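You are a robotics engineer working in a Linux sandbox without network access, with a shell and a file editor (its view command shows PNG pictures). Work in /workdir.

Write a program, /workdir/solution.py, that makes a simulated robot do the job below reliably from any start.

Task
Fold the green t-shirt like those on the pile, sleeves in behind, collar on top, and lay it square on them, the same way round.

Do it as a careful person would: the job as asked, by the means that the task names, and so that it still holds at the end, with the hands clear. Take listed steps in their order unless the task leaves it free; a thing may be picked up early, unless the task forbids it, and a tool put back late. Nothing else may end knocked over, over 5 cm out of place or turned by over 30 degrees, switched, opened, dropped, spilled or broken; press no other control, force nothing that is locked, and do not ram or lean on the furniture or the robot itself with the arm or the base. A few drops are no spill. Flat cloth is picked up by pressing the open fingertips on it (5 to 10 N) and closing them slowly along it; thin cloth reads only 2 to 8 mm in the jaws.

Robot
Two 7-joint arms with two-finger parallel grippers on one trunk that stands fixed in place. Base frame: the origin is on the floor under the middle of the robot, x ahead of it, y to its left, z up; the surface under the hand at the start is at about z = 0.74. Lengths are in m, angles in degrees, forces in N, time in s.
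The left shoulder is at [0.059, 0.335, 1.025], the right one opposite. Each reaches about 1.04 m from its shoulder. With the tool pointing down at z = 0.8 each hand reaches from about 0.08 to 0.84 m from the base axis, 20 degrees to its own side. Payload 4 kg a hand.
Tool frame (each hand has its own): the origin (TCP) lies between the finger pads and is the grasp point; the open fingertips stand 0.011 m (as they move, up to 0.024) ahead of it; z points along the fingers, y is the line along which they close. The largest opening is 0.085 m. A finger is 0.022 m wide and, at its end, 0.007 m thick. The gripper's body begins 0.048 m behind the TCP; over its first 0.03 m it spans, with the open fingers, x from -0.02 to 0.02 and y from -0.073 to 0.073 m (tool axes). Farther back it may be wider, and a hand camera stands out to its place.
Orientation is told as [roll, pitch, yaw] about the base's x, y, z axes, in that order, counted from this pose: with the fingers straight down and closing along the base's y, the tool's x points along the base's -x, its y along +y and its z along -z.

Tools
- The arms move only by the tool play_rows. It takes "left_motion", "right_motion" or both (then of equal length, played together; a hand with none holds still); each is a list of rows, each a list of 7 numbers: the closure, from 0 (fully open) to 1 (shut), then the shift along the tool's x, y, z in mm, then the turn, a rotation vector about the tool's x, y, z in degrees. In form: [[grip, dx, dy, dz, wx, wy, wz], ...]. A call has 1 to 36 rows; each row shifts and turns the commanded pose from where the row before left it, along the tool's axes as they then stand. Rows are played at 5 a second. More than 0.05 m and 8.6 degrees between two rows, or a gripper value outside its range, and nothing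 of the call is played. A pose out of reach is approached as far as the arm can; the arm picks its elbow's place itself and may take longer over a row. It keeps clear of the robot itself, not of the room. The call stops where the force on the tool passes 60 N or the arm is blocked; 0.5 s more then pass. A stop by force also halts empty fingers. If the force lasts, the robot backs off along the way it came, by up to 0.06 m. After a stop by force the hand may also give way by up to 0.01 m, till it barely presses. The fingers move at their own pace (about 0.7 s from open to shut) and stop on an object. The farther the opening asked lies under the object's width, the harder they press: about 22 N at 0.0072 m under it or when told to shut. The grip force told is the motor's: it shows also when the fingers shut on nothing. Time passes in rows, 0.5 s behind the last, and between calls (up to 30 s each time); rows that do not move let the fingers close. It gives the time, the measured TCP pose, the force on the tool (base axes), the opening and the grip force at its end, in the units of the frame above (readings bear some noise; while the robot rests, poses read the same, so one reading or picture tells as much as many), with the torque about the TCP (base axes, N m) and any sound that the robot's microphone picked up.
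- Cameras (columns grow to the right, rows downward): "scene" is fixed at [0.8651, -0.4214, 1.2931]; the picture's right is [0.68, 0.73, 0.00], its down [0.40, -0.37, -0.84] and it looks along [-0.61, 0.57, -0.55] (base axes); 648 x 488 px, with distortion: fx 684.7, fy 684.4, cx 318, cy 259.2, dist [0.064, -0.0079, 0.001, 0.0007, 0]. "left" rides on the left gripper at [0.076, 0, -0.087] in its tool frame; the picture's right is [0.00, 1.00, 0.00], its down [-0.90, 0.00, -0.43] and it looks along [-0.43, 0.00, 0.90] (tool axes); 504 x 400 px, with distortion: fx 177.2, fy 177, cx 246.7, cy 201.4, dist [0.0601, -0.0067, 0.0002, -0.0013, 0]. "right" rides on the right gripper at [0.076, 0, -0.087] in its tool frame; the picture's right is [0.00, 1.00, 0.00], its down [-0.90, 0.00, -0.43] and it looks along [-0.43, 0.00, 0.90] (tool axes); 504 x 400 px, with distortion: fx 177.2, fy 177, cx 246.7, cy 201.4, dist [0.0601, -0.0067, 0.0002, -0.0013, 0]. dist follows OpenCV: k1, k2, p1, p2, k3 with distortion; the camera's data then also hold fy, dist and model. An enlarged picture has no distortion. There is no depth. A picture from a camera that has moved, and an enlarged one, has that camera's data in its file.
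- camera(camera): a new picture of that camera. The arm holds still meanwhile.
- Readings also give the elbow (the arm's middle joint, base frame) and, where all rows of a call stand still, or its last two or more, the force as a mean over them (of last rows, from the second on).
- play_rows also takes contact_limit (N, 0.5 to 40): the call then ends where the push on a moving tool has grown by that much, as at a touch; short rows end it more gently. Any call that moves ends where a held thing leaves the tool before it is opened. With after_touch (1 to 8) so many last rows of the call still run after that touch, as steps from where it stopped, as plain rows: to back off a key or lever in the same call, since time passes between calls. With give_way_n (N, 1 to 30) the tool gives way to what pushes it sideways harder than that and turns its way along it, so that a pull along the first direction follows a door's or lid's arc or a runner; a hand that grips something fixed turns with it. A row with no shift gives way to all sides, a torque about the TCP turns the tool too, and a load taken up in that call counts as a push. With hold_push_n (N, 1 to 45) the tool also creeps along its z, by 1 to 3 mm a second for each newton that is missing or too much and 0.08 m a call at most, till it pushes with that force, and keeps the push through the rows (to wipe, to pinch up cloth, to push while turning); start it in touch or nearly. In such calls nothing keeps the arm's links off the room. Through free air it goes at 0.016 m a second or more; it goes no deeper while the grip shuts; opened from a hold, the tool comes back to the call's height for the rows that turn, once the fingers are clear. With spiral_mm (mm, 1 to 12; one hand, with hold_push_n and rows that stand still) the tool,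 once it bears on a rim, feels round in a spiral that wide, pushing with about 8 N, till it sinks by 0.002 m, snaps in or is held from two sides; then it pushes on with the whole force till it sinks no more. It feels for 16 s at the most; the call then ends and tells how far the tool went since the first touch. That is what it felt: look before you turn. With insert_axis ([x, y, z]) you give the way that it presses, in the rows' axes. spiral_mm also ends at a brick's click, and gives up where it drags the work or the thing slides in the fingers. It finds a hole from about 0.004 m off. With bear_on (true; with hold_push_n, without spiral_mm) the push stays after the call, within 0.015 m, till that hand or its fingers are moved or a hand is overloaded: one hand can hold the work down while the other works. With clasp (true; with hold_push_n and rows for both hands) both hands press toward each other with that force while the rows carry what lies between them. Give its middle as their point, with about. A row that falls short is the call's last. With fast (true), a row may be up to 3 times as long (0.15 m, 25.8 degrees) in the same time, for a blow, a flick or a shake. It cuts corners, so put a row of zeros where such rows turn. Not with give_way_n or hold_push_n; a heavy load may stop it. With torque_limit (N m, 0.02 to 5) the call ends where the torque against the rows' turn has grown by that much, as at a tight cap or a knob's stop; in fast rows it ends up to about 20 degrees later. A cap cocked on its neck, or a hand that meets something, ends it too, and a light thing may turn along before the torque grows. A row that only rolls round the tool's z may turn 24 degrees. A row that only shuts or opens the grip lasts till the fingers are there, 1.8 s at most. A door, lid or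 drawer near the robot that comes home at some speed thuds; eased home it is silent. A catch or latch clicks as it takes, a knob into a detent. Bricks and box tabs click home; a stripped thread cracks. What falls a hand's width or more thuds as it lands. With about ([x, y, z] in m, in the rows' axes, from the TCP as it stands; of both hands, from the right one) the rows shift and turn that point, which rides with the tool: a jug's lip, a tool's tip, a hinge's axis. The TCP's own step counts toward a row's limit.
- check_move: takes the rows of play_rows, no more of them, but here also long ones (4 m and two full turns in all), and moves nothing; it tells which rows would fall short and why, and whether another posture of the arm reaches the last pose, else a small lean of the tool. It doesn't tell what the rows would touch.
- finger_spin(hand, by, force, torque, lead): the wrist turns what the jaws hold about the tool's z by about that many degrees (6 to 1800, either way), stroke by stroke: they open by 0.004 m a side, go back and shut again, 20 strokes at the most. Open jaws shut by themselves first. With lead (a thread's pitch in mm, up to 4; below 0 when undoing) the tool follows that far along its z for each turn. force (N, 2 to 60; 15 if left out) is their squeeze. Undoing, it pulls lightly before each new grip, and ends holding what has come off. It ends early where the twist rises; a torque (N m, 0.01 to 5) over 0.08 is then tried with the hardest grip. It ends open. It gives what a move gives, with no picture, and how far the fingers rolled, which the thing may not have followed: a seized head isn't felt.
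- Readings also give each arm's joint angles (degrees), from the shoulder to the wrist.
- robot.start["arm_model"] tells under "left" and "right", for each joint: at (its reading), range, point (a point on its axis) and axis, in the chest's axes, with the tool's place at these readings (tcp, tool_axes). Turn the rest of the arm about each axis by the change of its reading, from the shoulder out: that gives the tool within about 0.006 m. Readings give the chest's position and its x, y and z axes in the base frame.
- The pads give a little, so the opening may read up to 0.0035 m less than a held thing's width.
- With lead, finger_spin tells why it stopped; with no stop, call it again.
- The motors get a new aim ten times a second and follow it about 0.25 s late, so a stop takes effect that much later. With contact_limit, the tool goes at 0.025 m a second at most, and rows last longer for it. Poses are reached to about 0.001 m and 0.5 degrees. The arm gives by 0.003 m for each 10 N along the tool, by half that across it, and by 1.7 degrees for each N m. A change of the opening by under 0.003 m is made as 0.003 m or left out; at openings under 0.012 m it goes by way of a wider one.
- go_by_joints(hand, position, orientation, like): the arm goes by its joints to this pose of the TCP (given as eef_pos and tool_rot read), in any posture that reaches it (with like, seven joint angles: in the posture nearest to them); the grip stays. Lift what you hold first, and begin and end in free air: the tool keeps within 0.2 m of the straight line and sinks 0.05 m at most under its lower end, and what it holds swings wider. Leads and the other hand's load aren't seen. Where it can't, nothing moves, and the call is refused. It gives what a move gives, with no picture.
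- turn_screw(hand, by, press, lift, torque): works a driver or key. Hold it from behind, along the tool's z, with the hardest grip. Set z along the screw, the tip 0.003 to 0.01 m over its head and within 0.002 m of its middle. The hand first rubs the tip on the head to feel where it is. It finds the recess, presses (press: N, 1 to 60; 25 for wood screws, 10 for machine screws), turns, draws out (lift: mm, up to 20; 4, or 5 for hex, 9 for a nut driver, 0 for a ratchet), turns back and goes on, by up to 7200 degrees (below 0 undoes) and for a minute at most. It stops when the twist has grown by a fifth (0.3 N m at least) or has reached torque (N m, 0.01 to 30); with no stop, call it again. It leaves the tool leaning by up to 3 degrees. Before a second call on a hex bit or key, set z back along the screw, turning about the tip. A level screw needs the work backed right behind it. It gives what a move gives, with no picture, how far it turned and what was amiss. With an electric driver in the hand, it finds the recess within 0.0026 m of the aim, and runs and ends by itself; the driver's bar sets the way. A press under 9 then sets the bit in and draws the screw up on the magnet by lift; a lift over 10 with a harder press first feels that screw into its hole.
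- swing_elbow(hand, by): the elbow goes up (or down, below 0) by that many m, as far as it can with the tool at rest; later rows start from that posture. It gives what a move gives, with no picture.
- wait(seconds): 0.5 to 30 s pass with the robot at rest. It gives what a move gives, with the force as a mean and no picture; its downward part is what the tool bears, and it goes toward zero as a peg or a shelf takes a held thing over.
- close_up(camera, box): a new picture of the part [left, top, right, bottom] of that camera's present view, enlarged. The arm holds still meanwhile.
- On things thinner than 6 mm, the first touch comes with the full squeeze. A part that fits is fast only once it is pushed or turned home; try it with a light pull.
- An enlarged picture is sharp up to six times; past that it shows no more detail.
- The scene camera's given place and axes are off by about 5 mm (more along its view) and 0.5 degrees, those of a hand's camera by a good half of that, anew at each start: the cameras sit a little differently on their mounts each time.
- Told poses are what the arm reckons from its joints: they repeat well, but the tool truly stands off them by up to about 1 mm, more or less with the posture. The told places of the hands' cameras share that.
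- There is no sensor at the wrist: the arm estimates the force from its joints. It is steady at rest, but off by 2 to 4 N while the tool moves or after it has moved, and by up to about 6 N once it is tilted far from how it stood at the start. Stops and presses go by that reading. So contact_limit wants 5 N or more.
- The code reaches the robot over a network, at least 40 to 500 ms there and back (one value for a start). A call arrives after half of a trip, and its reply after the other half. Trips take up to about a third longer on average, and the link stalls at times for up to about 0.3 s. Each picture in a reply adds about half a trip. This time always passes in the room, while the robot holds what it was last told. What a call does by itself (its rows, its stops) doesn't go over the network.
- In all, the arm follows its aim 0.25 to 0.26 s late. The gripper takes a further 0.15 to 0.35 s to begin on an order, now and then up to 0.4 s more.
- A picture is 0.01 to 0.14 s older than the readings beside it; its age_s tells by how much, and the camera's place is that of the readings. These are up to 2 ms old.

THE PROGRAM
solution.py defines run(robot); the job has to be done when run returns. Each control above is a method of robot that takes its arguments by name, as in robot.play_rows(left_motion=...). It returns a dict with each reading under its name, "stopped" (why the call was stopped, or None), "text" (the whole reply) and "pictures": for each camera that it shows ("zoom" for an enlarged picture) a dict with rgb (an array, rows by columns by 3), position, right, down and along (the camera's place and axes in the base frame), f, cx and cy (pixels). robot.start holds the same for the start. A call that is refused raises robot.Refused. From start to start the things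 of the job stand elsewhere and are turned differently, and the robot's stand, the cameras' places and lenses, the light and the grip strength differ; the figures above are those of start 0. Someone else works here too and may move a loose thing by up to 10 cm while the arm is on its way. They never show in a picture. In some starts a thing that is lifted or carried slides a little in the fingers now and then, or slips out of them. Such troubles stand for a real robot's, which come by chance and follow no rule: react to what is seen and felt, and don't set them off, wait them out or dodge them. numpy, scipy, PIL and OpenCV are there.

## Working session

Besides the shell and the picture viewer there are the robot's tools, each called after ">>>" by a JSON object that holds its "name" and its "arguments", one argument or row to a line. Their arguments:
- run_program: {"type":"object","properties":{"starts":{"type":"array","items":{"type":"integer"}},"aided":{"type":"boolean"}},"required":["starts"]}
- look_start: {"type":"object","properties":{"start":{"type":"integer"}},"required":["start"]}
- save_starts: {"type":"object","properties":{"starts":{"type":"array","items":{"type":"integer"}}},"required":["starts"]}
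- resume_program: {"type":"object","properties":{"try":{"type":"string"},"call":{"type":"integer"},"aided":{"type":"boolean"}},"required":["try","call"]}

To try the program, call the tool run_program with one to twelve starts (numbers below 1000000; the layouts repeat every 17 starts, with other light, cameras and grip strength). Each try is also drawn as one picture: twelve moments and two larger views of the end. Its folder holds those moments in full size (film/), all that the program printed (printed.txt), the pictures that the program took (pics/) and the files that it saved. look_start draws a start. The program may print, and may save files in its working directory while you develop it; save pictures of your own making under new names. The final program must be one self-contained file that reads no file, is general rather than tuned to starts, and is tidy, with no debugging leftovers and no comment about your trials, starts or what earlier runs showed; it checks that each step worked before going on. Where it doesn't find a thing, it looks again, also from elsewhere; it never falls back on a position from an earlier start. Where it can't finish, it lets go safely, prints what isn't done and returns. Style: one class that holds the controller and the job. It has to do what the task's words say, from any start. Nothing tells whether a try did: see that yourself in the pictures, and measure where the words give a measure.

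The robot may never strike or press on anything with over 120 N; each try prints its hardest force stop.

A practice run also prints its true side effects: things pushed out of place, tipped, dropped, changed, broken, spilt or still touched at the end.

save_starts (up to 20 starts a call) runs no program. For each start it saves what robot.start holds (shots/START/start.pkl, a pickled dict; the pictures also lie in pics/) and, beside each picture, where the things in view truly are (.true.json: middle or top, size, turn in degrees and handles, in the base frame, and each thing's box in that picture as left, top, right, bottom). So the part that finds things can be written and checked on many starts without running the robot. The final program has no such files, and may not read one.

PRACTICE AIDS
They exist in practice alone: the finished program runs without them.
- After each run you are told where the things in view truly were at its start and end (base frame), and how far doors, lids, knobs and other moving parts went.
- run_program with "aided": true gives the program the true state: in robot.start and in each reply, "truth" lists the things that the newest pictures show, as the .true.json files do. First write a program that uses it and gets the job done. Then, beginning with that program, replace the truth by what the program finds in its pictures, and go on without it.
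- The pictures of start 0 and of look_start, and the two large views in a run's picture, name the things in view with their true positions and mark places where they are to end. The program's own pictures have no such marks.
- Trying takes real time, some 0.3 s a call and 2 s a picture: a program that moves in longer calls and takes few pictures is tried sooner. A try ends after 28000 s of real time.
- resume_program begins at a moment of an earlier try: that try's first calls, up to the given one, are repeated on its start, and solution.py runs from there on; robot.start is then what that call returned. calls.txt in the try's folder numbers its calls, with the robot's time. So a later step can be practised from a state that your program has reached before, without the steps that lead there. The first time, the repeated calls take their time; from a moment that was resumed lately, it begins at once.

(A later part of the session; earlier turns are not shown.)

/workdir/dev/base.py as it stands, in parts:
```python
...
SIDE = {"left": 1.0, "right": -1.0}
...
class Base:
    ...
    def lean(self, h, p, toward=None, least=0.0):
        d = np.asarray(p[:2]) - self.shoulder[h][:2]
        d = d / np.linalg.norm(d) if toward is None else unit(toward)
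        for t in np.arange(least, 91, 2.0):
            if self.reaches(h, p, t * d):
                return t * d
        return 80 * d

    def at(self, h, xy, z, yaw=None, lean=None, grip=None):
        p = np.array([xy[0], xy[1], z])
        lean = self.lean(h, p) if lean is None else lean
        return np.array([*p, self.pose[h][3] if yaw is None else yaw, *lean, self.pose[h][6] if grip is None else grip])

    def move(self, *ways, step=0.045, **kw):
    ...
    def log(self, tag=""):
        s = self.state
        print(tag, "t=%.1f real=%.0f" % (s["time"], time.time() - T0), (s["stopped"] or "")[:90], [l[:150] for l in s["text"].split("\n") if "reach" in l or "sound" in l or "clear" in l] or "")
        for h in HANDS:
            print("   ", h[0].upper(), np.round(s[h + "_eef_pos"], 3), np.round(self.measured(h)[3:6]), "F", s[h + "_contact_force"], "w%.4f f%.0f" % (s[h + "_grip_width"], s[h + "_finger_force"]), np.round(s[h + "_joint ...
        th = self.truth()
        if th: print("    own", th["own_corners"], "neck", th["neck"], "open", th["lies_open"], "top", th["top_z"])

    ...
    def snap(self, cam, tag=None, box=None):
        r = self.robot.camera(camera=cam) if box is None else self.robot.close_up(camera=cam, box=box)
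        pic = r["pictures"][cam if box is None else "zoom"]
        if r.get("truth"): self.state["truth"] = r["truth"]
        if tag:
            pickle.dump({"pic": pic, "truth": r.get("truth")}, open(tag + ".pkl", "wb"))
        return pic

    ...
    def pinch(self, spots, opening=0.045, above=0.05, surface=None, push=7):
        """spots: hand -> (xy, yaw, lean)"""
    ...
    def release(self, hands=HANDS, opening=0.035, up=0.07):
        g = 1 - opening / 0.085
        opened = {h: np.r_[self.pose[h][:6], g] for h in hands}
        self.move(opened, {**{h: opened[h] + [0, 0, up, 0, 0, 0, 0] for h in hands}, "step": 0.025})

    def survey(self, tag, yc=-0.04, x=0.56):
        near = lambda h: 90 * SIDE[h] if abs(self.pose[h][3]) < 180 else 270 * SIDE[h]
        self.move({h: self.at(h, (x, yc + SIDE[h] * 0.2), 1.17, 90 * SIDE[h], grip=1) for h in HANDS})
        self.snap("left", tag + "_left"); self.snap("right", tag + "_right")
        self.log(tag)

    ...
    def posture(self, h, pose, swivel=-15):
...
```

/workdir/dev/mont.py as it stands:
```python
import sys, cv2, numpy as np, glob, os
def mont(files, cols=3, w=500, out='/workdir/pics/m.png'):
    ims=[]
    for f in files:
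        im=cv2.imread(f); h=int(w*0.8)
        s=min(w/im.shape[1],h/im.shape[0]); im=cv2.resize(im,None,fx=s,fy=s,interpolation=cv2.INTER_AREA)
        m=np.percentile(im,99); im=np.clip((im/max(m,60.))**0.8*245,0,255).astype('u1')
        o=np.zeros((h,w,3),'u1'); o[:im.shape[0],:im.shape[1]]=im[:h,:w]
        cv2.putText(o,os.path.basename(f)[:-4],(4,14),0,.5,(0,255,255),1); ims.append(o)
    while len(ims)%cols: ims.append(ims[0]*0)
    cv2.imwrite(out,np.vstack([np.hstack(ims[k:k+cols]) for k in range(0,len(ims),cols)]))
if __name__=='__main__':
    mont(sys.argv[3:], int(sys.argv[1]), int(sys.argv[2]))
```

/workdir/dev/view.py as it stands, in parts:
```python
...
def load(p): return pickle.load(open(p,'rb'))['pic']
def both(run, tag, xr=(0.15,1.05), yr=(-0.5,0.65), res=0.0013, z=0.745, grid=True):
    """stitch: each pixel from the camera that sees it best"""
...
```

View /workdir/pics/m.png

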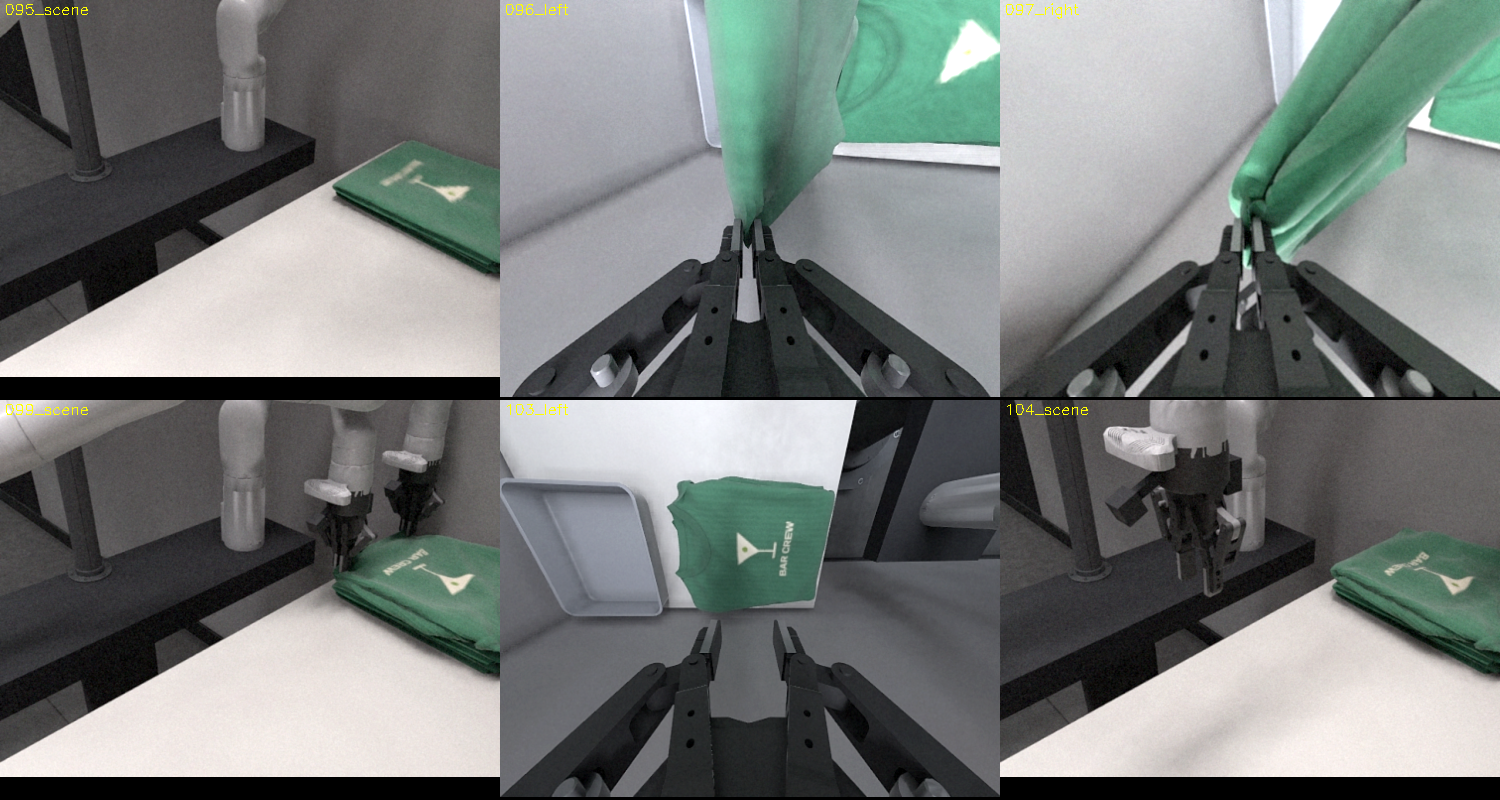

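```bash
cd /workdir && tail -3 runs/008_start0/calls.txt; cat > dev/e10.py <<'EOF'
def run(robot):
    b = Base(robot)
    w = 0.14
    yc = -0.03
    pts = {"left": (0.634, yc + w / 2), "right": (0.637, yc - w / 2)}
    spots = {"left": (np.array(pts["left"]), 90, (0, -12)), "right": (np.array(pts["right"]), -270, (0, 20))}
    for h in ("right", "left"):
        b.posture(h, b.at(h, (0.6, pts[h][1] + 0.1 * SIDE[h]), 0.9, spots[h][1], spots[h][2]))
    b.pinch(spots, opening=0.05, above=0.06)
    def bar(x, y, z, **k):
        pl, pr = np.array([x, y + w / 2, z]), np.array([x, y - w / 2, z])
        ll, lr = b.lean("left", pl), b.lean("right", pr)
        lr = lr + [0, max(0, 20 - lr[1])]
        ll = ll + [0, -12 * np.clip((0.35 - y) / 0.3, 0, 1)]
        return {"left": b.at("left", pl, z, lean=ll), "right": b.at("right", pr, z, lean=lr), **k}
    b.move(bar(0.63, yc, 0.81, step=0.015), bar(0.55, yc, 0.98), bar(0.42, yc, 1.12), bar(0.42, yc, 1.19))
    b.log("up"); b.snap("scene")
    b.move(bar(0.55, 0.2, 1.19, step=0.03), bar(0.70, 0.426, 1.19, step=0.025), bar(0.72, 0.426, 1.18, rows=5))
    b.log("over")
    b.move(bar(0.72, 0.426, 1.13, step=0.02), bar(0.55, 0.426, 0.97, step=0.03), bar(0.40, 0.426, 0.84, step=0.03), bar(0.345, 0.426, 0.812, step=0.015))
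    b.log("laid")
    b.release(opening=0.04)
    b.move({"right": b.at("right", (0.45, -0.1), 1.0), "left": b.at("left", (0.45, 0.45), 1.0)})
    b.move({"left": b.at("left", (0.52, 0.50), 1.15, 90, grip=1)})
    b.snap("left", "d_left"); b.snap("scene")
    b.log("end")
EOF
cat dev/base.py dev/e10.py > solution.py
```

```text
55 170.0 s play_rows
56 170.2 s camera
57 170.5 s camera
```

>>> {"name": "resume_program", "arguments": {
  "try": "008_start0",
  "call": 57,
  "aided": true
}}

```text
start 0: the program ran to its end; ended at 211 s after 13 calls; force stops 0; side effects: none; picture: runs/011_start0/film.png
truly, at the start (base frame, m): green t-shirt middle [0.545, -0.055, 0.753], its own corners (two of the hem, then the upper outer ends) [[0.748, -0.272, 0.742], [0.734, 0.151, 0.741], [0.41, 0.195, 0.751], [0.444, -0.291, 0.777]], the middle of its top edge [0.408, -0.049, 0.742], 45% lying open; small martini glass middle [0.667, -0.395, 0.796], turned 90.0 degrees; folded green t-shirt middle [0.523, 0.426, 0.769], turned -89.0 degrees; napkin middle [0.479, -0.495, 0.74], its own corners [[0.345, -0.359, 0.741], [0.341, -0.619, 0.742], [0.604, -0.626, 0.741], [0.608, -0.366, 0.741]], 100% lying open; folded green t-shirt middle [0.541, 0.431, 0.749], turned -91.0 degrees; carafe stopper middle [0.66, -0.468, 0.758], turned 90.0 degrees; small holder middle [0.66, -0.496, 0.746], turned -90.0 degrees; atomiser cap middle [0.66, -0.522, 0.764], turned 90.0 degrees
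truly, at the end (base frame, m): green t-shirt middle [0.498, 0.434, 0.794], its own corners (two of the hem, then the upper outer ends) [[0.59, 0.546, 0.799], [0.607, 0.375, 0.799], [0.571, 0.465, 0.791], [0.609, 0.454, 0.794]], the middle of its top edge [0.696, 0.406, 0.781], 29% lying open; folded green t-shirt middle [0.523, 0.426, 0.769], turned -89.0 degrees; folded green t-shirt middle [0.54, 0.431, 0.749], turned -91.0 degrees
like [  3.  40. -15.  80.   0.  40. -93.]
like [ 14.  41. -15.  76.   0.  52.  76.]
down t=183.4 real=23  
    L [0.636 0.04  0.769] [ 90.   0. -12.] F [-0.4, 0.5, 3.8] w0.0503 f1 [ 16  59 -12  66  -1  52  69]
    R [ 0.638 -0.099  0.771] [-270.   -0.   20.] F [-0.9, -0.8, 5.7] w0.0507 f2 [   0   59  -24   73    0   47 -102]
    own [[0.379, -0.01, 0.773], [0.405, -0.091, 0.796], [0.411, -0.006, 0.752], [0.407, -0.06, 0.75]] neck [0.299, -0.044, 0.742] open 0.26 top 0.802
pinched t=186.9 real=59  
    L [0.635 0.04  0.772] [ 90.   1. -12.] F [0.0, 0.8, 8.7] w0.0080 f16 [ 16  58 -12  66  -1  51  69]
    R [ 0.637 -0.1    0.774] [-270.    0.   20.] F [-1.3, 1.2, 8.0] w0.0084 f16 [   0   58  -23   73    0   46 -103]
    own [[0.388, -0.006, 0.77], [0.411, -0.089, 0.794], [0.424, -0.007, 0.752], [0.417, -0.06, 0.75]] neck [0.31, -0.044, 0.742] open 0.26 top 0.8
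up t=190.6 real=96  
    L [0.421 0.04  1.186] [ 90.   4. -15.] F [0.4, -0.6, -1.2] w0.0065 f12 [ 18  13 -18  69  -6  87  54]
    R [ 0.42  -0.1    1.184] [-270.    3.   20.] F [0.2, 0.1, -2.2] w0.0076 f14 [  -5    9  -30   76  -12   85 -115]
    own [[0.425, 0.015, 0.897], [0.409, -0.09, 0.881], [0.408, -0.008, 0.925], [0.439, -0.058, 0.91]] neck [0.45, -0.046, 0.805] open 0.07 top 1.183
over t=196.6 real=149  
    L [0.718 0.497 1.178] [90. 21.  5.] F [-0.1, -2.1, 1.1] w0.0065 f12 [-16  41  -5  27   3  90 103]
    R [0.72  0.357 1.179] [-270.   48.   50.] F [-1.5, 2.7, -3.8] w0.0076 f14 [  42   57  -20   28   26   27 -147]
    own [[0.715, 0.515, 0.883], [0.761, 0.412, 0.894], [0.717, 0.447, 0.94], [0.771, 0.433, 0.904]] neck [0.798, 0.407, 0.827] open 0.07 top 1.191
laid t=201.9 real=210  
    L [0.349 0.497 0.815] [90.  1.  0.] F [5.8, -1.3, 9.5] w0.0080 f15 [-33  26  -3 126   2  26 118]
    R [0.351 0.358 0.817] [-270.    4.   21.] F [3.9, 1.9, 5.0] w0.0084 f15 [  57   60  -20   58   18   44 -165]
    own [[0.59, 0.545, 0.799], [0.607, 0.375, 0.8], [0.572, 0.465, 0.791], [0.609, 0.454, 0.795]] neck [0.697, 0.406, 0.781] open 0.28 top 0.831
end t=209.9 real=253  
    L [0.52 0.5  1.15] [90.  2.  1.] F [-1.2, -0.8, -0.5] w0.0000 f18 [-24  24  -6  57   2  97 109]
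    R [ 0.452 -0.099  1.001] [-270.    0.    0.] F [-0.3, 0.2, -0.2] w0.0405 f0 [  13   24  -26   87   11   71 -130]
    own [[0.59, 0.546, 0.799], [0.607, 0.375, 0.799], [0.571, 0.465, 0.791], [0.609, 0.454, 0.794]] neck [0.696, 0.406, 0.781] open 0.29 top 0.832
```

```bash
cd /workdir; cat > dev/one.py <<'EOF'
import sys; sys.path.insert(0,'/workdir/dev')
from view import *
ims=[both(r.split(':')[0],r.split(':')[1],xr=(0.25,0.8),yr=(0.2,0.68),res=0.0009,z=0.795) for r in sys.argv[1:]]
cv2.imwrite('/workdir/pics/o.png',np.hstack(ims))
EOF
python3 dev/one.py 009_start0:d 011_start0:d; python3 dev/mont.py 2 640 $(ls runs/011_start0/pics/*scene.png | tail -2)
```

```text
(no output)
```

View /workdir/pics/o.png

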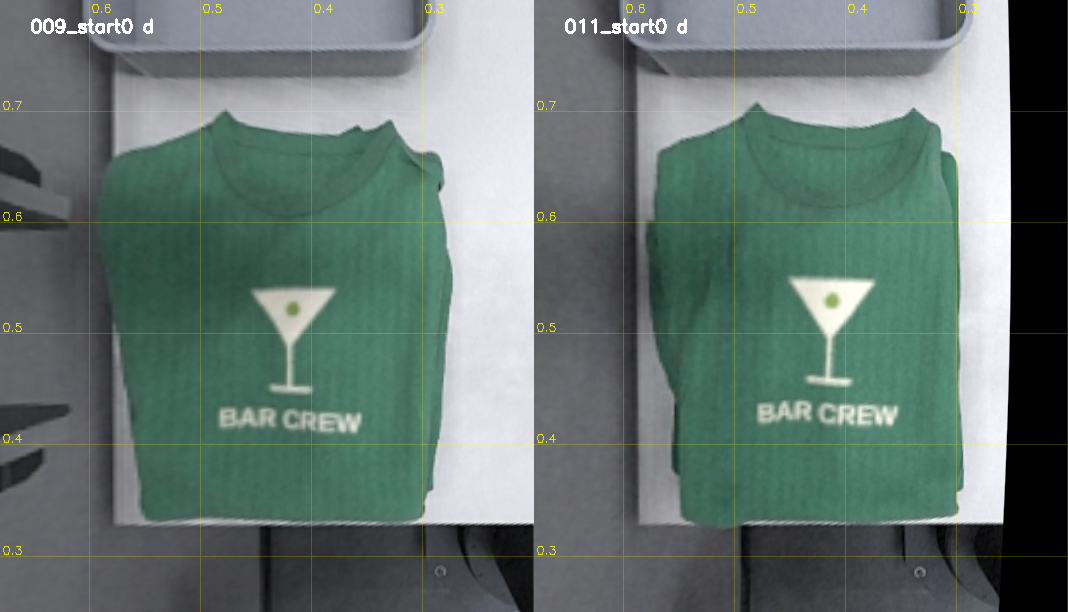

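View /workdir/pics/m.png

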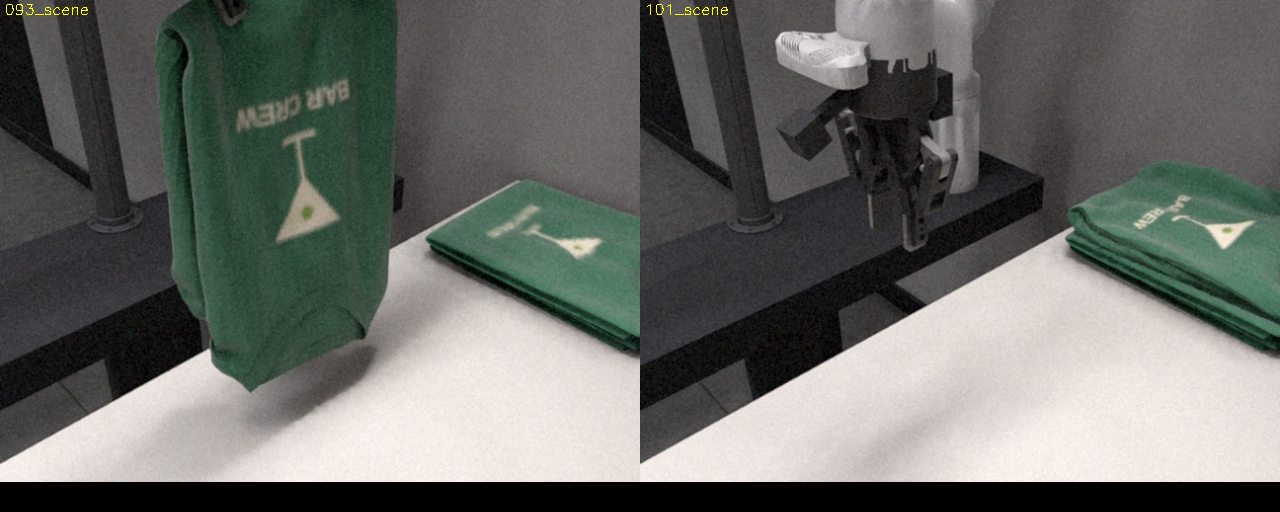

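```bash
cd /workdir && python3 dev/view.py 006_start0 a && python3 - <<'EOF'
import json,glob,numpy as np
for s in range(17):
    th={}
    for f in glob.glob(f'shots/{s}/pics/*.true.json'):
        for t in json.load(open(f))['things']:
            k=t['name']
            if k=='folded green t-shirt' and t['centre'][2]<0.76: k='low'
            th[k]=t
    g=th['green t-shirt']; B,A=[np.array(c[:2]) for c in g['own_corners'][:2]]
    L=np.array([.059,.335]);R=np.array([.059,-.335])
    p=th.get('folded green t-shirt',{}).get('centre'); gl=th.get('small martini glass',{}).get('centre')
    print(s,'A',A,'B',B,'R-A %.2f L-B %.2f'%(np.linalg.norm(A-R),np.linalg.norm(B-L)),'pile',p,'glass',gl)
EOF
```

```text
0 A [0.734 0.151] B [ 0.748 -0.272] R-A 0.83 L-B 0.92 pile [0.523, 0.426, 0.769] glass [0.667, -0.395, 0.796]
1 A [0.628 0.093] B [ 0.589 -0.326] R-A 0.71 L-B 0.85 pile [0.423, 0.376, 0.769] glass [0.567, -0.445, 0.796]
2 A [0.624 0.061] B [ 0.603 -0.36 ] R-A 0.69 L-B 0.88 pile [0.409, 0.329, 0.769] glass [0.567, -0.495, 0.796]
3 A [0.697 0.148] B [ 0.69  -0.276] R-A 0.80 L-B 0.88 pile [0.473, 0.426, 0.769] glass [0.617, -0.395, 0.796]
4 A [0.684 0.2  ] B [ 0.702 -0.221] R-A 0.82 L-B 0.85 pile [0.46, 0.479, 0.769] glass [0.617, -0.345, 0.796]
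5 A [0.608 0.112] B [ 0.674 -0.307] R-A 0.71 L-B 0.89 pile [0.423, 0.376, 0.769] glass [0.567, -0.445, 0.796]
6 A [0.595 0.18 ] B [ 0.601 -0.244] R-A 0.74 L-B 0.79 pile [0.424, 0.426, 0.769] glass [0.567, -0.395, 0.796]
7 A [0.747 0.051] B [ 0.718 -0.372] R-A 0.79 L-B 0.97 pile [0.523, 0.326, 0.769] glass [0.667, -0.495, 0.796]
8 A [0.606 0.226] B [ 0.624 -0.194] R-A 0.78 L-B 0.77 pile [0.415, 0.482, 0.769] glass [0.567, -0.345, 0.796]
9 A [0.688 0.06 ] B [ 0.673 -0.364] R-A 0.74 L-B 0.93 pile [0.475, 0.332, 0.769] glass [0.617, -0.495, 0.796]
10 A [0.594 0.277] B [ 0.594 -0.144] R-A 0.81 L-B 0.72 pile [0.423, 0.526, 0.769] glass [0.567, -0.295, 0.796]
11 A [0.728 0.147] B [ 0.74  -0.274] R-A 0.82 L-B 0.91 pile [0.523, 0.424, 0.769] glass [0.667, -0.395, 0.796]
12 A [0.757 0.263] B [ 0.743 -0.158] R-A 0.92 L-B 0.84 pile [0.523, 0.526, 0.769] glass [0.667, -0.295, 0.796]
13 A [0.599 0.246] B [ 0.599 -0.174] R-A 0.79 L-B 0.74 pile [0.423, 0.476, 0.769] glass [0.567, -0.345, 0.796]
14 A [0.584 0.253] B [ 0.634 -0.165] R-A 0.79 L-B 0.76 pile [0.423, 0.526, 0.769] glass [0.567, -0.295, 0.796]
15 A [0.644 0.058] B [ 0.653 -0.363] R-A 0.70 L-B 0.92 pile [0.421, 0.33, 0.769] glass [0.567, -0.495, 0.796]
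16 A [0.599 0.296] B [ 0.599 -0.124] R-A 0.83 L-B 0.71 pile [0.415, 0.533, 0.769] glass [0.567, -0.295, 0.796]
```

View /workdir/pics/o.png

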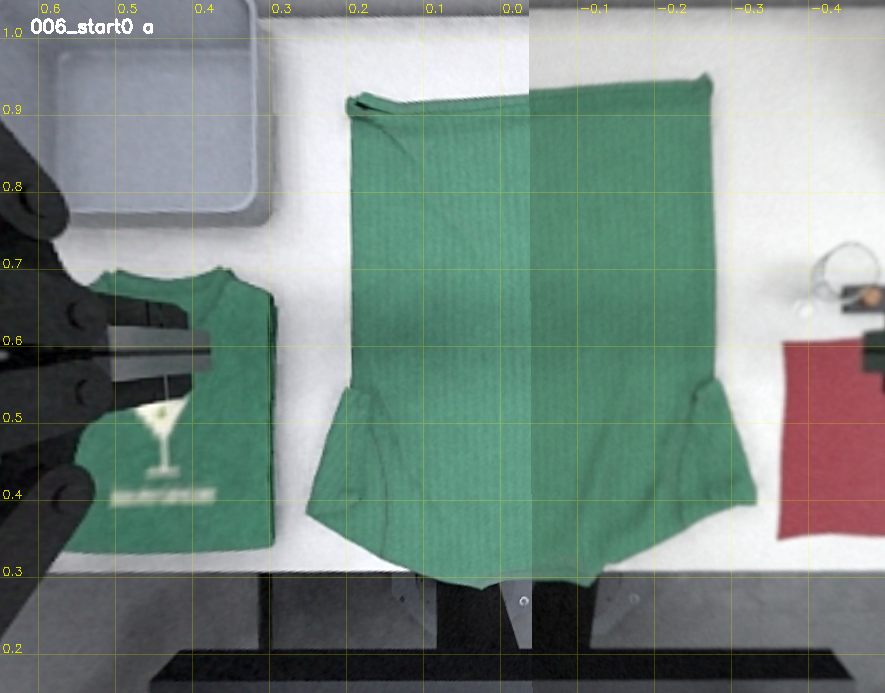

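```bash
cd /workdir && grep own runs/006_start0/printed.txt | tail -2; cat runs/007_start0/printed.txt | grep -v "^    [LR]" | cut -c1-220; ls runs/007_start0/pics/*.png | tail -8; python3 dev/mont.py 2 600 $(ls runs/007_start0/pics/*zoom*.png | tail -2)
```

```text
    own [[0.918, 0.19, 0.759], [0.933, -0.27, 0.764], [0.399, -0.293, 0.759], [0.392, 0.205, 0.755]] neck [0.293, -0.051, 0.735] open 0.86 top 0.773
    own [[0.918, 0.197, 0.755], [0.941, -0.263, 0.756], [0.399, -0.293, 0.758], [0.392, 0.205, 0.755]] neck [0.292, -0.051, 0.735] open 0.87 top 0.769
{'left': (array([0.895, 0.19 ]), np.float64(179.99999999999997), array([ 2.60000000e+01, -1.37034478e-14])), 'right': (array([0.395, 0.235]), np.float64(-180.0), array([ 0., -0.]))}
down t=86.6 real=187  
    own [[0.914, 0.195, 0.763], [0.94, -0.263, 0.756], [0.399, -0.293, 0.758], [0.39, 0.204, 0.743]] neck [0.292, -0.051, 0.735] open 0.87 top 0.769
pinched t=94.3 real=235  
    own [[0.923, 0.191, 0.766], [0.941, -0.247, 0.758], [0.404, -0.292, 0.757], [0.392, 0.221, 0.742]] neck [0.297, -0.04, 0.739] open 0.88 top 0.769
folded t=98.6 real=267  
    own [[0.918, 0.007, 0.775], [0.94, -0.24, 0.756], [0.404, -0.292, 0.757], [0.392, -0.05, 0.746]] neck [0.297, -0.041, 0.739] open 0.67 top 0.779
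a t=106.2 real=289  
    own [[0.92, -0.028, 0.767], [0.94, -0.24, 0.756], [0.404, -0.292, 0.757], [0.396, -0.052, 0.753]] neck [0.297, -0.041, 0.739] open 0.69 top 0.781
{'right': (array([ 0.915, -0.268]), np.float64(-179.99999999999997), array([2.80000000e+01, 1.77958802e-14])), 'left': (array([ 0.408, -0.315]), np.float64(180.00000000000003), array([8.00000000e+00, 4.96052409e-15]))}
down t=110.9 real=293  ['left hand out of reach, approached as far as the arm can: row 1 (row 1: the arm would meet the other arm; short by 0.042 m and 5.0 degrees)']
    own [[0.92, -0.028, 0.767], [0.94, -0.24, 0.756], [0.404, -0.292, 0.757], [0.396, -0.052, 0.753]] neck [0.297, -0.041, 0.739] open 0.69 top 0.781
pinched t=113.4 real=295  
    own [[0.92, -0.028, 0.767], [0.94, -0.24, 0.756], [0.404, -0.292, 0.757], [0.396, -0.052, 0.753]] neck [0.297, -0.041, 0.739] open 0.69 top 0.781
folded t=115.1 real=298  ['left hand out of reach, approached as far as the arm can: row 1 (row 1: the arm would meet the other arm; short by 0.008 m and 2.0 degrees)']
    own [[0.92, -0.028, 0.767], [0.94, -0.24, 0.756], [0.404, -0.292, 0.757], [0.396, -0.052, 0.753]] neck [0.297, -0.041, 0.739] open 0.69 top 0.781
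b t=123.1 real=308  
    own [[0.92, -0.028, 0.767], [0.94, -0.24, 0.756], [0.404, -0.292, 0.757], [0.396, -0.052, 0.753]] neck [0.297, -0.041, 0.739] open 0.69 top 0.781
runs/007_start0/pics/040_left.png
runs/007_start0/pics/041_zoom.png
runs/007_start0/pics/042_right.png
runs/007_start0/pics/043_zoom.png
runs/007_start0/pics/055_left.png
runs/007_start0/pics/056_right.png
runs/007_start0/pics/066_left.png
runs/007_start0/pics/067_right.png
```

View /workdir/pics/m.png

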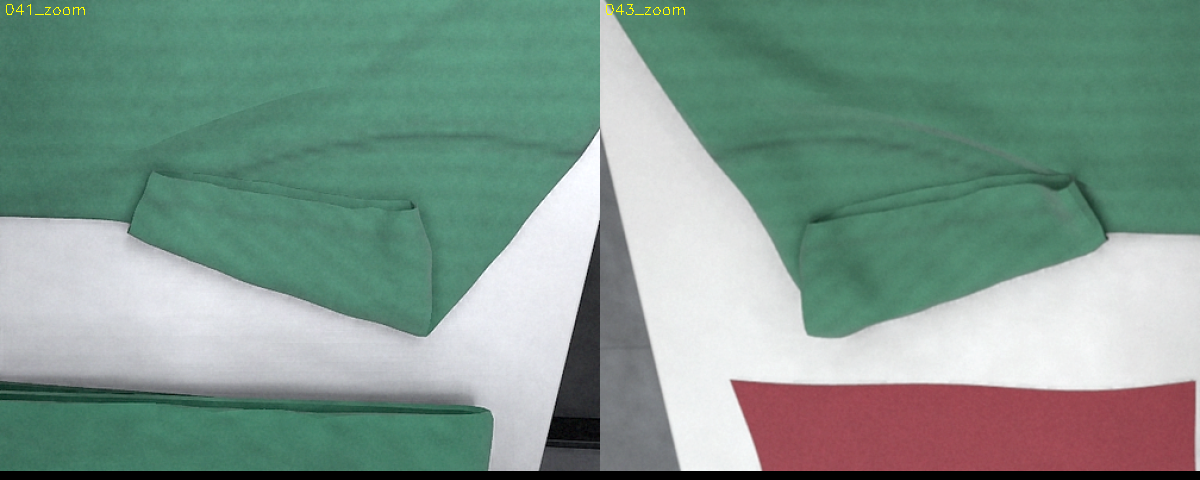

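```bash
mkdir -p /workdir/src && cd /workdir && cat > dev/e11.py <<'EOF'
def run(robot):
    b = Base(robot)
    b.survey("a", yc=0.0, x=0.52)
    tr = b.state["truth"]; tr = tr["things"] if isinstance(tr, dict) else tr
    pile = max([t for t in tr if "folded" in t["name"]], key=lambda t: t["centre"][2])["centre"]
    b.move({"left": b.at("left", (pile[0], pile[1] + 0.046), 1.17), "right": b.at("right", (0.52, pile[1] - 0.8), 1.17)})
    b.snap("left", "b_left"); b.snap("right", "b_right")
EOF
cat dev/base.py dev/e11.py | sed 's/^        self.log(tag)$/        pass/' > solution.py
```

```text
(no output)
```

>>> {"name": "run_program", "arguments": {
  "starts": [1,5,7,9,12,14,16,2],
  "aided": true
}}

```text
start 1: the program ran to its end; ended at 7 s after 6 calls; force stops 0; side effects: none; picture: runs/012_start1/film.png
truly, at the start (base frame, m): green t-shirt middle [0.415, -0.084, 0.753], its own corners (two of the hem, then the upper outer ends) [[0.589, -0.326, 0.742], [0.628, 0.093, 0.741], [0.315, 0.182, 0.75], [0.284, -0.305, 0.777]], the middle of its top edge [0.281, -0.06, 0.742], 45% lying open; small martini glass middle [0.567, -0.445, 0.796], turned 90.0 degrees; carafe stopper middle [0.56, -0.518, 0.758], turned 90.0 degrees; napkin middle [0.379, -0.545, 0.74], its own corners [[0.245, -0.409, 0.741], [0.241, -0.669, 0.742], [0.504, -0.676, 0.741], [0.508, -0.416, 0.741]], 100% lying open; small holder middle [0.56, -0.546, 0.746], turned -90.0 degrees; atomiser cap middle [0.56, -0.572, 0.764], turned 90.0 degrees; folded green t-shirt middle [0.423, 0.376, 0.769], turned -89.0 degrees; folded green t-shirt middle [0.441, 0.381, 0.749], turned -91.0 degrees
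truly, at the end (base frame, m): green t-shirt middle [0.415, -0.084, 0.753], its own corners (two of the hem, then the upper outer ends) [[0.589, -0.326, 0.742], [0.628, 0.093, 0.741], [0.315, 0.182, 0.75], [0.284, -0.305, 0.777]], the middle of its top edge [0.281, -0.06, 0.742], 45% lying open; small martini glass middle [0.567, -0.445, 0.796], turned 90.0 degrees; folded green t-shirt middle [0.423, 0.376, 0.769], turned -89.0 degrees; carafe stopper middle [0.56, -0.518, 0.758], turned 90.0 degrees; folded green t-shirt middle [0.441, 0.381, 0.749], turned -91.0 degrees; atomiser cap middle [0.56, -0.572, 0.764], turned 90.0 degrees; small holder middle [0.56, -0.546, 0.746], turned -90.0 degrees

start 5: the program ran to its end; ended at 6 s after 6 calls; force stops 0; side effects: none; picture: runs/012_start5/film.png
truly, at the start (base frame, m): green t-shirt middle [0.445, -0.116, 0.753], its own corners (two of the hem, then the upper outer ends) [[0.674, -0.307, 0.742], [0.608, 0.112, 0.741], [0.282, 0.116, 0.75], [0.374, -0.362, 0.778]], the middle of its top edge [0.308, -0.127, 0.742], 45% lying open; small martini glass middle [0.567, -0.445, 0.796], turned 90.0 degrees; carafe stopper middle [0.56, -0.518, 0.758], turned 90.0 degrees; folded green t-shirt middle [0.423, 0.376, 0.769], turned -89.0 degrees; small holder middle [0.56, -0.546, 0.746], turned -90.0 degrees; atomiser cap middle [0.56, -0.572, 0.764], turned 90.0 degrees; napkin middle [0.379, -0.545, 0.74], its own corners [[0.245, -0.409, 0.741], [0.241, -0.669, 0.742], [0.504, -0.676, 0.741], [0.508, -0.416, 0.741]], 100% lying open; folded green t-shirt middle [0.441, 0.381, 0.749], turned -91.0 degrees
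truly, at the end (base frame, m): green t-shirt middle [0.445, -0.116, 0.753], its own corners (two of the hem, then the upper outer ends) [[0.674, -0.307, 0.742], [0.608, 0.112, 0.741], [0.282, 0.116, 0.75], [0.374, -0.362, 0.778]], the middle of its top edge [0.308, -0.127, 0.742], 45% lying open; small martini glass middle [0.567, -0.445, 0.796], turned 90.0 degrees; folded green t-shirt middle [0.423, 0.376, 0.769], turned -89.0 degrees; carafe stopper middle [0.56, -0.518, 0.758], turned 90.0 degrees; folded green t-shirt middle [0.441, 0.381, 0.749], turned -91.0 degrees; atomiser cap middle [0.56, -0.572, 0.764], turned 90.0 degrees; small holder middle [0.56, -0.546, 0.746], turned -90.0 degrees

start 7: the program ran to its end; ended at 6 s after 6 calls; force stops 0; side effects: none; picture: runs/012_start7/film.png
truly, at the start (base frame, m): green t-shirt middle [0.538, -0.135, 0.753], its own corners (two of the hem, then the upper outer ends) [[0.718, -0.372, 0.742], [0.747, 0.051, 0.741], [0.43, 0.129, 0.75], [0.414, -0.359, 0.778]], the middle of its top edge [0.402, -0.115, 0.742], 46% lying open; folded green t-shirt middle [0.523, 0.326, 0.769], turned -89.0 degrees; folded green t-shirt middle [0.541, 0.331, 0.749], turned -91.0 degrees; small martini glass middle [0.667, -0.495, 0.796], turned 90.0 degrees
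truly, at the end (base frame, m): green t-shirt middle [0.538, -0.135, 0.753], its own corners (two of the hem, then the upper outer ends) [[0.718, -0.372, 0.742], [0.747, 0.051, 0.741], [0.43, 0.129, 0.75], [0.414, -0.359, 0.778]], the middle of its top edge [0.402, -0.115, 0.742], 46% lying open; small martini glass middle [0.667, -0.495, 0.796], turned 90.0 degrees; folded green t-shirt middle [0.523, 0.326, 0.769], turned -89.0 degrees; folded green t-shirt middle [0.541, 0.331, 0.749], turned -91.0 degrees; carafe stopper middle [0.66, -0.568, 0.758], turned 90.0 degrees; napkin middle [0.479, -0.595, 0.74], its own corners [[0.345, -0.459, 0.741], [0.341, -0.719, 0.742], [0.604, -0.726, 0.741], [0.608, -0.466, 0.741]], 100% lying open

start 9: the program ran to its end; ended at 6 s after 6 calls; force stops 0; side effects: none; picture: runs/012_start9/film.png
truly, at the start (base frame, m): green t-shirt middle [0.485, -0.133, 0.753], its own corners (two of the hem, then the upper outer ends) [[0.673, -0.364, 0.742], [0.688, 0.06, 0.741], [0.368, 0.126, 0.751], [0.368, -0.361, 0.777]], the middle of its top edge [0.349, -0.117, 0.742], 45% lying open; small martini glass middle [0.617, -0.495, 0.796], turned 90.0 degrees; folded green t-shirt middle [0.475, 0.332, 0.769], turned -88.0 degrees; carafe stopper middle [0.61, -0.568, 0.758], turned 90.0 degrees; folded green t-shirt middle [0.491, 0.338, 0.749], turned -90.0 degrees; small holder middle [0.61, -0.596, 0.746], turned -90.0 degrees; atomiser cap middle [0.61, -0.622, 0.764], turned 90.0 degrees; napkin middle [0.428, -0.595, 0.74], its own corners [[0.295, -0.459, 0.741], [0.291, -0.719, 0.742], [0.554, -0.726, 0.741], [0.558, -0.466, 0.741]], 100% lying open; copper cup middle [0.617, -0.696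, 0.761], turned 90.0 degrees
truly, at the end (base frame, m): green t-shirt middle [0.485, -0.133, 0.753], its own corners (two of the hem, then the upper outer ends) [[0.673, -0.364, 0.742], [0.688, 0.06, 0.741], [0.368, 0.126, 0.751], [0.368, -0.361, 0.777]], the middle of its top edge [0.349, -0.117, 0.742], 45% lying open; small martini glass middle [0.617, -0.495, 0.796], turned 90.0 degrees; folded green t-shirt middle [0.475, 0.332, 0.769], turned -88.0 degrees; folded green t-shirt middle [0.491, 0.338, 0.749], turned -90.0 degrees; carafe stopper middle [0.61, -0.568, 0.758], turned 90.0 degrees; atomiser cap middle [0.61, -0.622, 0.764], turned 90.0 degrees

start 12: the program crashed; ended at 8 s after 3 calls; force stops 0; side effects: none; picture: runs/012_start12/film.png
truly, at the start (base frame, m): green t-shirt middle [0.556, 0.074, 0.753], its own corners (two of the hem, then the upper outer ends) [[0.743, -0.158, 0.742], [0.757, 0.263, 0.741], [0.44, 0.333, 0.751], [0.438, -0.154, 0.778]], the middle of its top edge [0.42, 0.09, 0.742], 45% lying open; folded green t-shirt middle [0.523, 0.526, 0.769], turned -89.0 degrees; folded green t-shirt middle [0.54, 0.531, 0.749], turned -91.0 degrees; small martini glass middle [0.667, -0.295, 0.796], turned 90.0 degrees; napkin middle [0.479, -0.395, 0.74], its own corners [[0.345, -0.259, 0.741], [0.341, -0.519, 0.742], [0.604, -0.526, 0.741], [0.608, -0.266, 0.741]], 100% lying open; carafe stopper middle [0.66, -0.368, 0.758], turned 90.0 degrees
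truly, at the end (base frame, m): green t-shirt middle [0.556, 0.074, 0.753], its own corners (two of the hem, then the upper outer ends) [[0.743, -0.158, 0.742], [0.757, 0.263, 0.741], [0.44, 0.333, 0.751], [0.438, -0.154, 0.778]], the middle of its top edge [0.42, 0.09, 0.742], 45% lying open; small martini glass middle [0.667, -0.295, 0.796], turned 90.0 degrees
Traceback (most recent call last):
  File "solution.py", line 215, in run
    pile = max([t for t in tr if "folded" in t["name"]], key=lambda t: t["centre"][2])["centre"]
           ~~~^^^^^^^^^^^^^^^^^^^^^^^^^^^^^^^^^^^^^^^^^^^^^^^^^^^^^^^^^^^^^^^^^^^^^^^^
ValueError: max() iterable argument is empty

start 14: the program crashed; ended at 4 s after 3 calls; force stops 0; side effects: none; picture: runs/012_start14/film.png
truly, at the start (base frame, m): green t-shirt middle [0.414, 0.036, 0.753], its own corners (two of the hem, then the upper outer ends) [[0.634, -0.165, 0.742], [0.584, 0.253, 0.741], [0.26, 0.276, 0.75], [0.332, -0.207, 0.778]], the middle of its top edge [0.276, 0.031, 0.742], 45% lying open; folded green t-shirt middle [0.423, 0.526, 0.769], turned -89.0 degrees; folded green t-shirt middle [0.44, 0.531, 0.749], turned -91.0 degrees; small martini glass middle [0.567, -0.295, 0.796], turned 90.0 degrees; carafe stopper middle [0.56, -0.368, 0.758], turned 90.0 degrees
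truly, at the end (base frame, m): green t-shirt middle [0.414, 0.036, 0.753], its own corners (two of the hem, then the upper outer ends) [[0.634, -0.165, 0.742], [0.584, 0.253, 0.741], [0.26, 0.276, 0.75], [0.332, -0.207, 0.778]], the middle of its top edge [0.276, 0.031, 0.742], 45% lying open; small martini glass middle [0.567, -0.295, 0.796], turned 90.0 degrees; carafe stopper middle [0.56, -0.368, 0.758], turned 90.0 degrees
Traceback (most recent call last):
  File "solution.py", line 215, in run
    pile = max([t for t in tr if "folded" in t["name"]], key=lambda t: t["centre"][2])["centre"]
           ~~~^^^^^^^^^^^^^^^^^^^^^^^^^^^^^^^^^^^^^^^^^^^^^^^^^^^^^^^^^^^^^^^^^^^^^^^^
ValueError: max() iterable argument is empty

start 16: the program crashed; ended at 9 s after 3 calls; force stops 0; side effects: none; picture: runs/012_start16/film.png
truly, at the start (base frame, m): green t-shirt middle [0.404, 0.101, 0.753], its own corners (two of the hem, then the upper outer ends) [[0.599, -0.124, 0.742], [0.599, 0.296, 0.741], [0.279, 0.355, 0.752], [0.294, -0.132, 0.776]], the middle of its top edge [0.267, 0.111, 0.743], 45% lying open; folded green t-shirt middle [0.415, 0.533, 0.769], turned -89.0 degrees; folded green t-shirt middle [0.432, 0.538, 0.749], turned -92.0 degrees; laundry basket middle [0.78, 0.54, 0.777], turned -90.0 degrees; small martini glass middle [0.567, -0.295, 0.796], turned 90.0 degrees
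truly, at the end (base frame, m): green t-shirt middle [0.404, 0.101, 0.753], its own corners (two of the hem, then the upper outer ends) [[0.599, -0.124, 0.742], [0.599, 0.296, 0.741], [0.279, 0.355, 0.752], [0.294, -0.132, 0.776]], the middle of its top edge [0.267, 0.111, 0.743], 45% lying open; small martini glass middle [0.567, -0.295, 0.796], turned 90.0 degrees; carafe stopper middle [0.56, -0.368, 0.758], turned 90.0 degrees
Traceback (most recent call last):
  File "solution.py", line 215, in run
    pile = max([t for t in tr if "folded" in t["name"]], key=lambda t: t["centre"][2])["centre"]
           ~~~^^^^^^^^^^^^^^^^^^^^^^^^^^^^^^^^^^^^^^^^^^^^^^^^^^^^^^^^^^^^^^^^^^^^^^^^
ValueError: max() iterable argument is empty

start 2: the program ran to its end; ended at 12 s after 6 calls; force stops 0; side effects: none; picture: runs/012_start2/film.png
truly, at the start (base frame, m): green t-shirt middle [0.42, -0.125, 0.753], its own corners (two of the hem, then the upper outer ends) [[0.603, -0.36, 0.742], [0.624, 0.061, 0.741], [0.308, 0.136, 0.751], [0.298, -0.352, 0.777]], the middle of its top edge [0.284, -0.107, 0.742], 45% lying open; small martini glass middle [0.567, -0.495, 0.796], turned 90.0 degrees; carafe stopper middle [0.56, -0.568, 0.758], turned 90.0 degrees; atomiser cap middle [0.56, -0.622, 0.764], turned 90.0 degrees; small holder middle [0.56, -0.596, 0.746], turned -90.0 degrees; napkin middle [0.378, -0.595, 0.74], its own corners [[0.245, -0.459, 0.741], [0.241, -0.719, 0.742], [0.504, -0.726, 0.741], [0.508, -0.466, 0.741]], 100% lying open; folded green t-shirt middle [0.409, 0.329, 0.769], turned -88.0 degrees; folded green t-shirt middle [0.425, 0.336, 0.749], turned -90.0 degrees; copper cup middle [0.567, -0.696, 0.761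], turned 90.0 degrees
truly, at the end (base frame, m): green t-shirt middle [0.42, -0.125, 0.753], its own corners (two of the hem, then the upper outer ends) [[0.603, -0.36, 0.742], [0.624, 0.061, 0.741], [0.308, 0.136, 0.751], [0.298, -0.352, 0.777]], the middle of its top edge [0.284, -0.107, 0.742], 45% lying open; small martini glass middle [0.567, -0.495, 0.796], turned 90.0 degrees; folded green t-shirt middle [0.409, 0.329, 0.769], turned -88.0 degrees; folded green t-shirt middle [0.425, 0.336, 0.749], turned -90.0 degrees; carafe stopper middle [0.56, -0.568, 0.758], turned 90.0 degrees; atomiser cap middle [0.56, -0.622, 0.764], turned 90.0 degrees; small holder middle [0.56, -0.596, 0.746], turned -90.0 degrees
```

```bash
cd /workdir && cat > /tmp/v.py <<'EOF'
import sys; sys.path.insert(0,'/workdir/dev')
from view import *
ims=[]
for s in (1,5,7,9,12,14,16,2):
    ims.append(both(f'012_start{s}','a',xr=(0.1,1.1),yr=(-0.7,0.7),res=0.003))
while len(ims)%3: ims.append(ims[0]*0)
cv2.imwrite('/workdir/pics/o.png',np.vstack([np.hstack(ims[k:k+3]) for k in range(0,len(ims),3)]))
for s in (1,5,7,9,12,14,16,2):
  for c in ('left','right'):
    im=load(f'runs/012_start{s}/a_{c}.pkl')['rgb'].astype(float)
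    g=(im[...,1]-im[...,0])/(im[...,1]+im[...,0]+20)
    br=im.sum(-1); w=im[(br>np.percentile(br,75))]
    print(s,c,'table',np.median(w,0),'cloth',np.median(im[g>0.18],0),'noise',np.round(np.std(np.diff(im[...,1],axis=1)[br[:,1:]>np.percentile(br,85)]),1))
EOF
python3 /tmp/v.py
```

```text
1 left table [91. 90. 86.] cloth [24. 46. 33.] noise 4.5
1 right table [159. 147. 137.] cloth [44. 72. 53.] noise 8.9
5 left table [120. 117. 119.] cloth [31. 57. 45.] noise 3.5
5 right table [115. 116. 119.] cloth [30. 56. 45.] noise 6.3
7 left table [164. 155. 143.] cloth [48. 82. 59.] noise 5.4
7 right table [148. 148. 143.] cloth [41. 72. 55.] noise 6.6
9 left table [140. 123. 111.] cloth [36. 62. 42.] noise 5.6
9 right table [137. 132. 126.] cloth [37. 64. 48.] noise 8.4
12 left table [143. 139. 136.] cloth [41. 71. 55.] noise 5.0
12 right table [184. 176. 169.] cloth [49. 83. 64.] noise 9.0
14 left table [148. 138. 130.] cloth [43. 72. 53.] noise 5.7
14 right table [150. 138. 126.] cloth [40. 67. 48.] noise 11.2
16 left table [146. 147. 139.] cloth [44. 78. 59.] noise 4.6
16 right table [138. 135. 128.] cloth [36. 65. 48.] noise 5.3
2 left table [98. 96. 92.] cloth [26. 50. 37.] noise 4.0
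2 right table [118. 115. 110.] cloth [31. 55. 41.] noise 7.9
```

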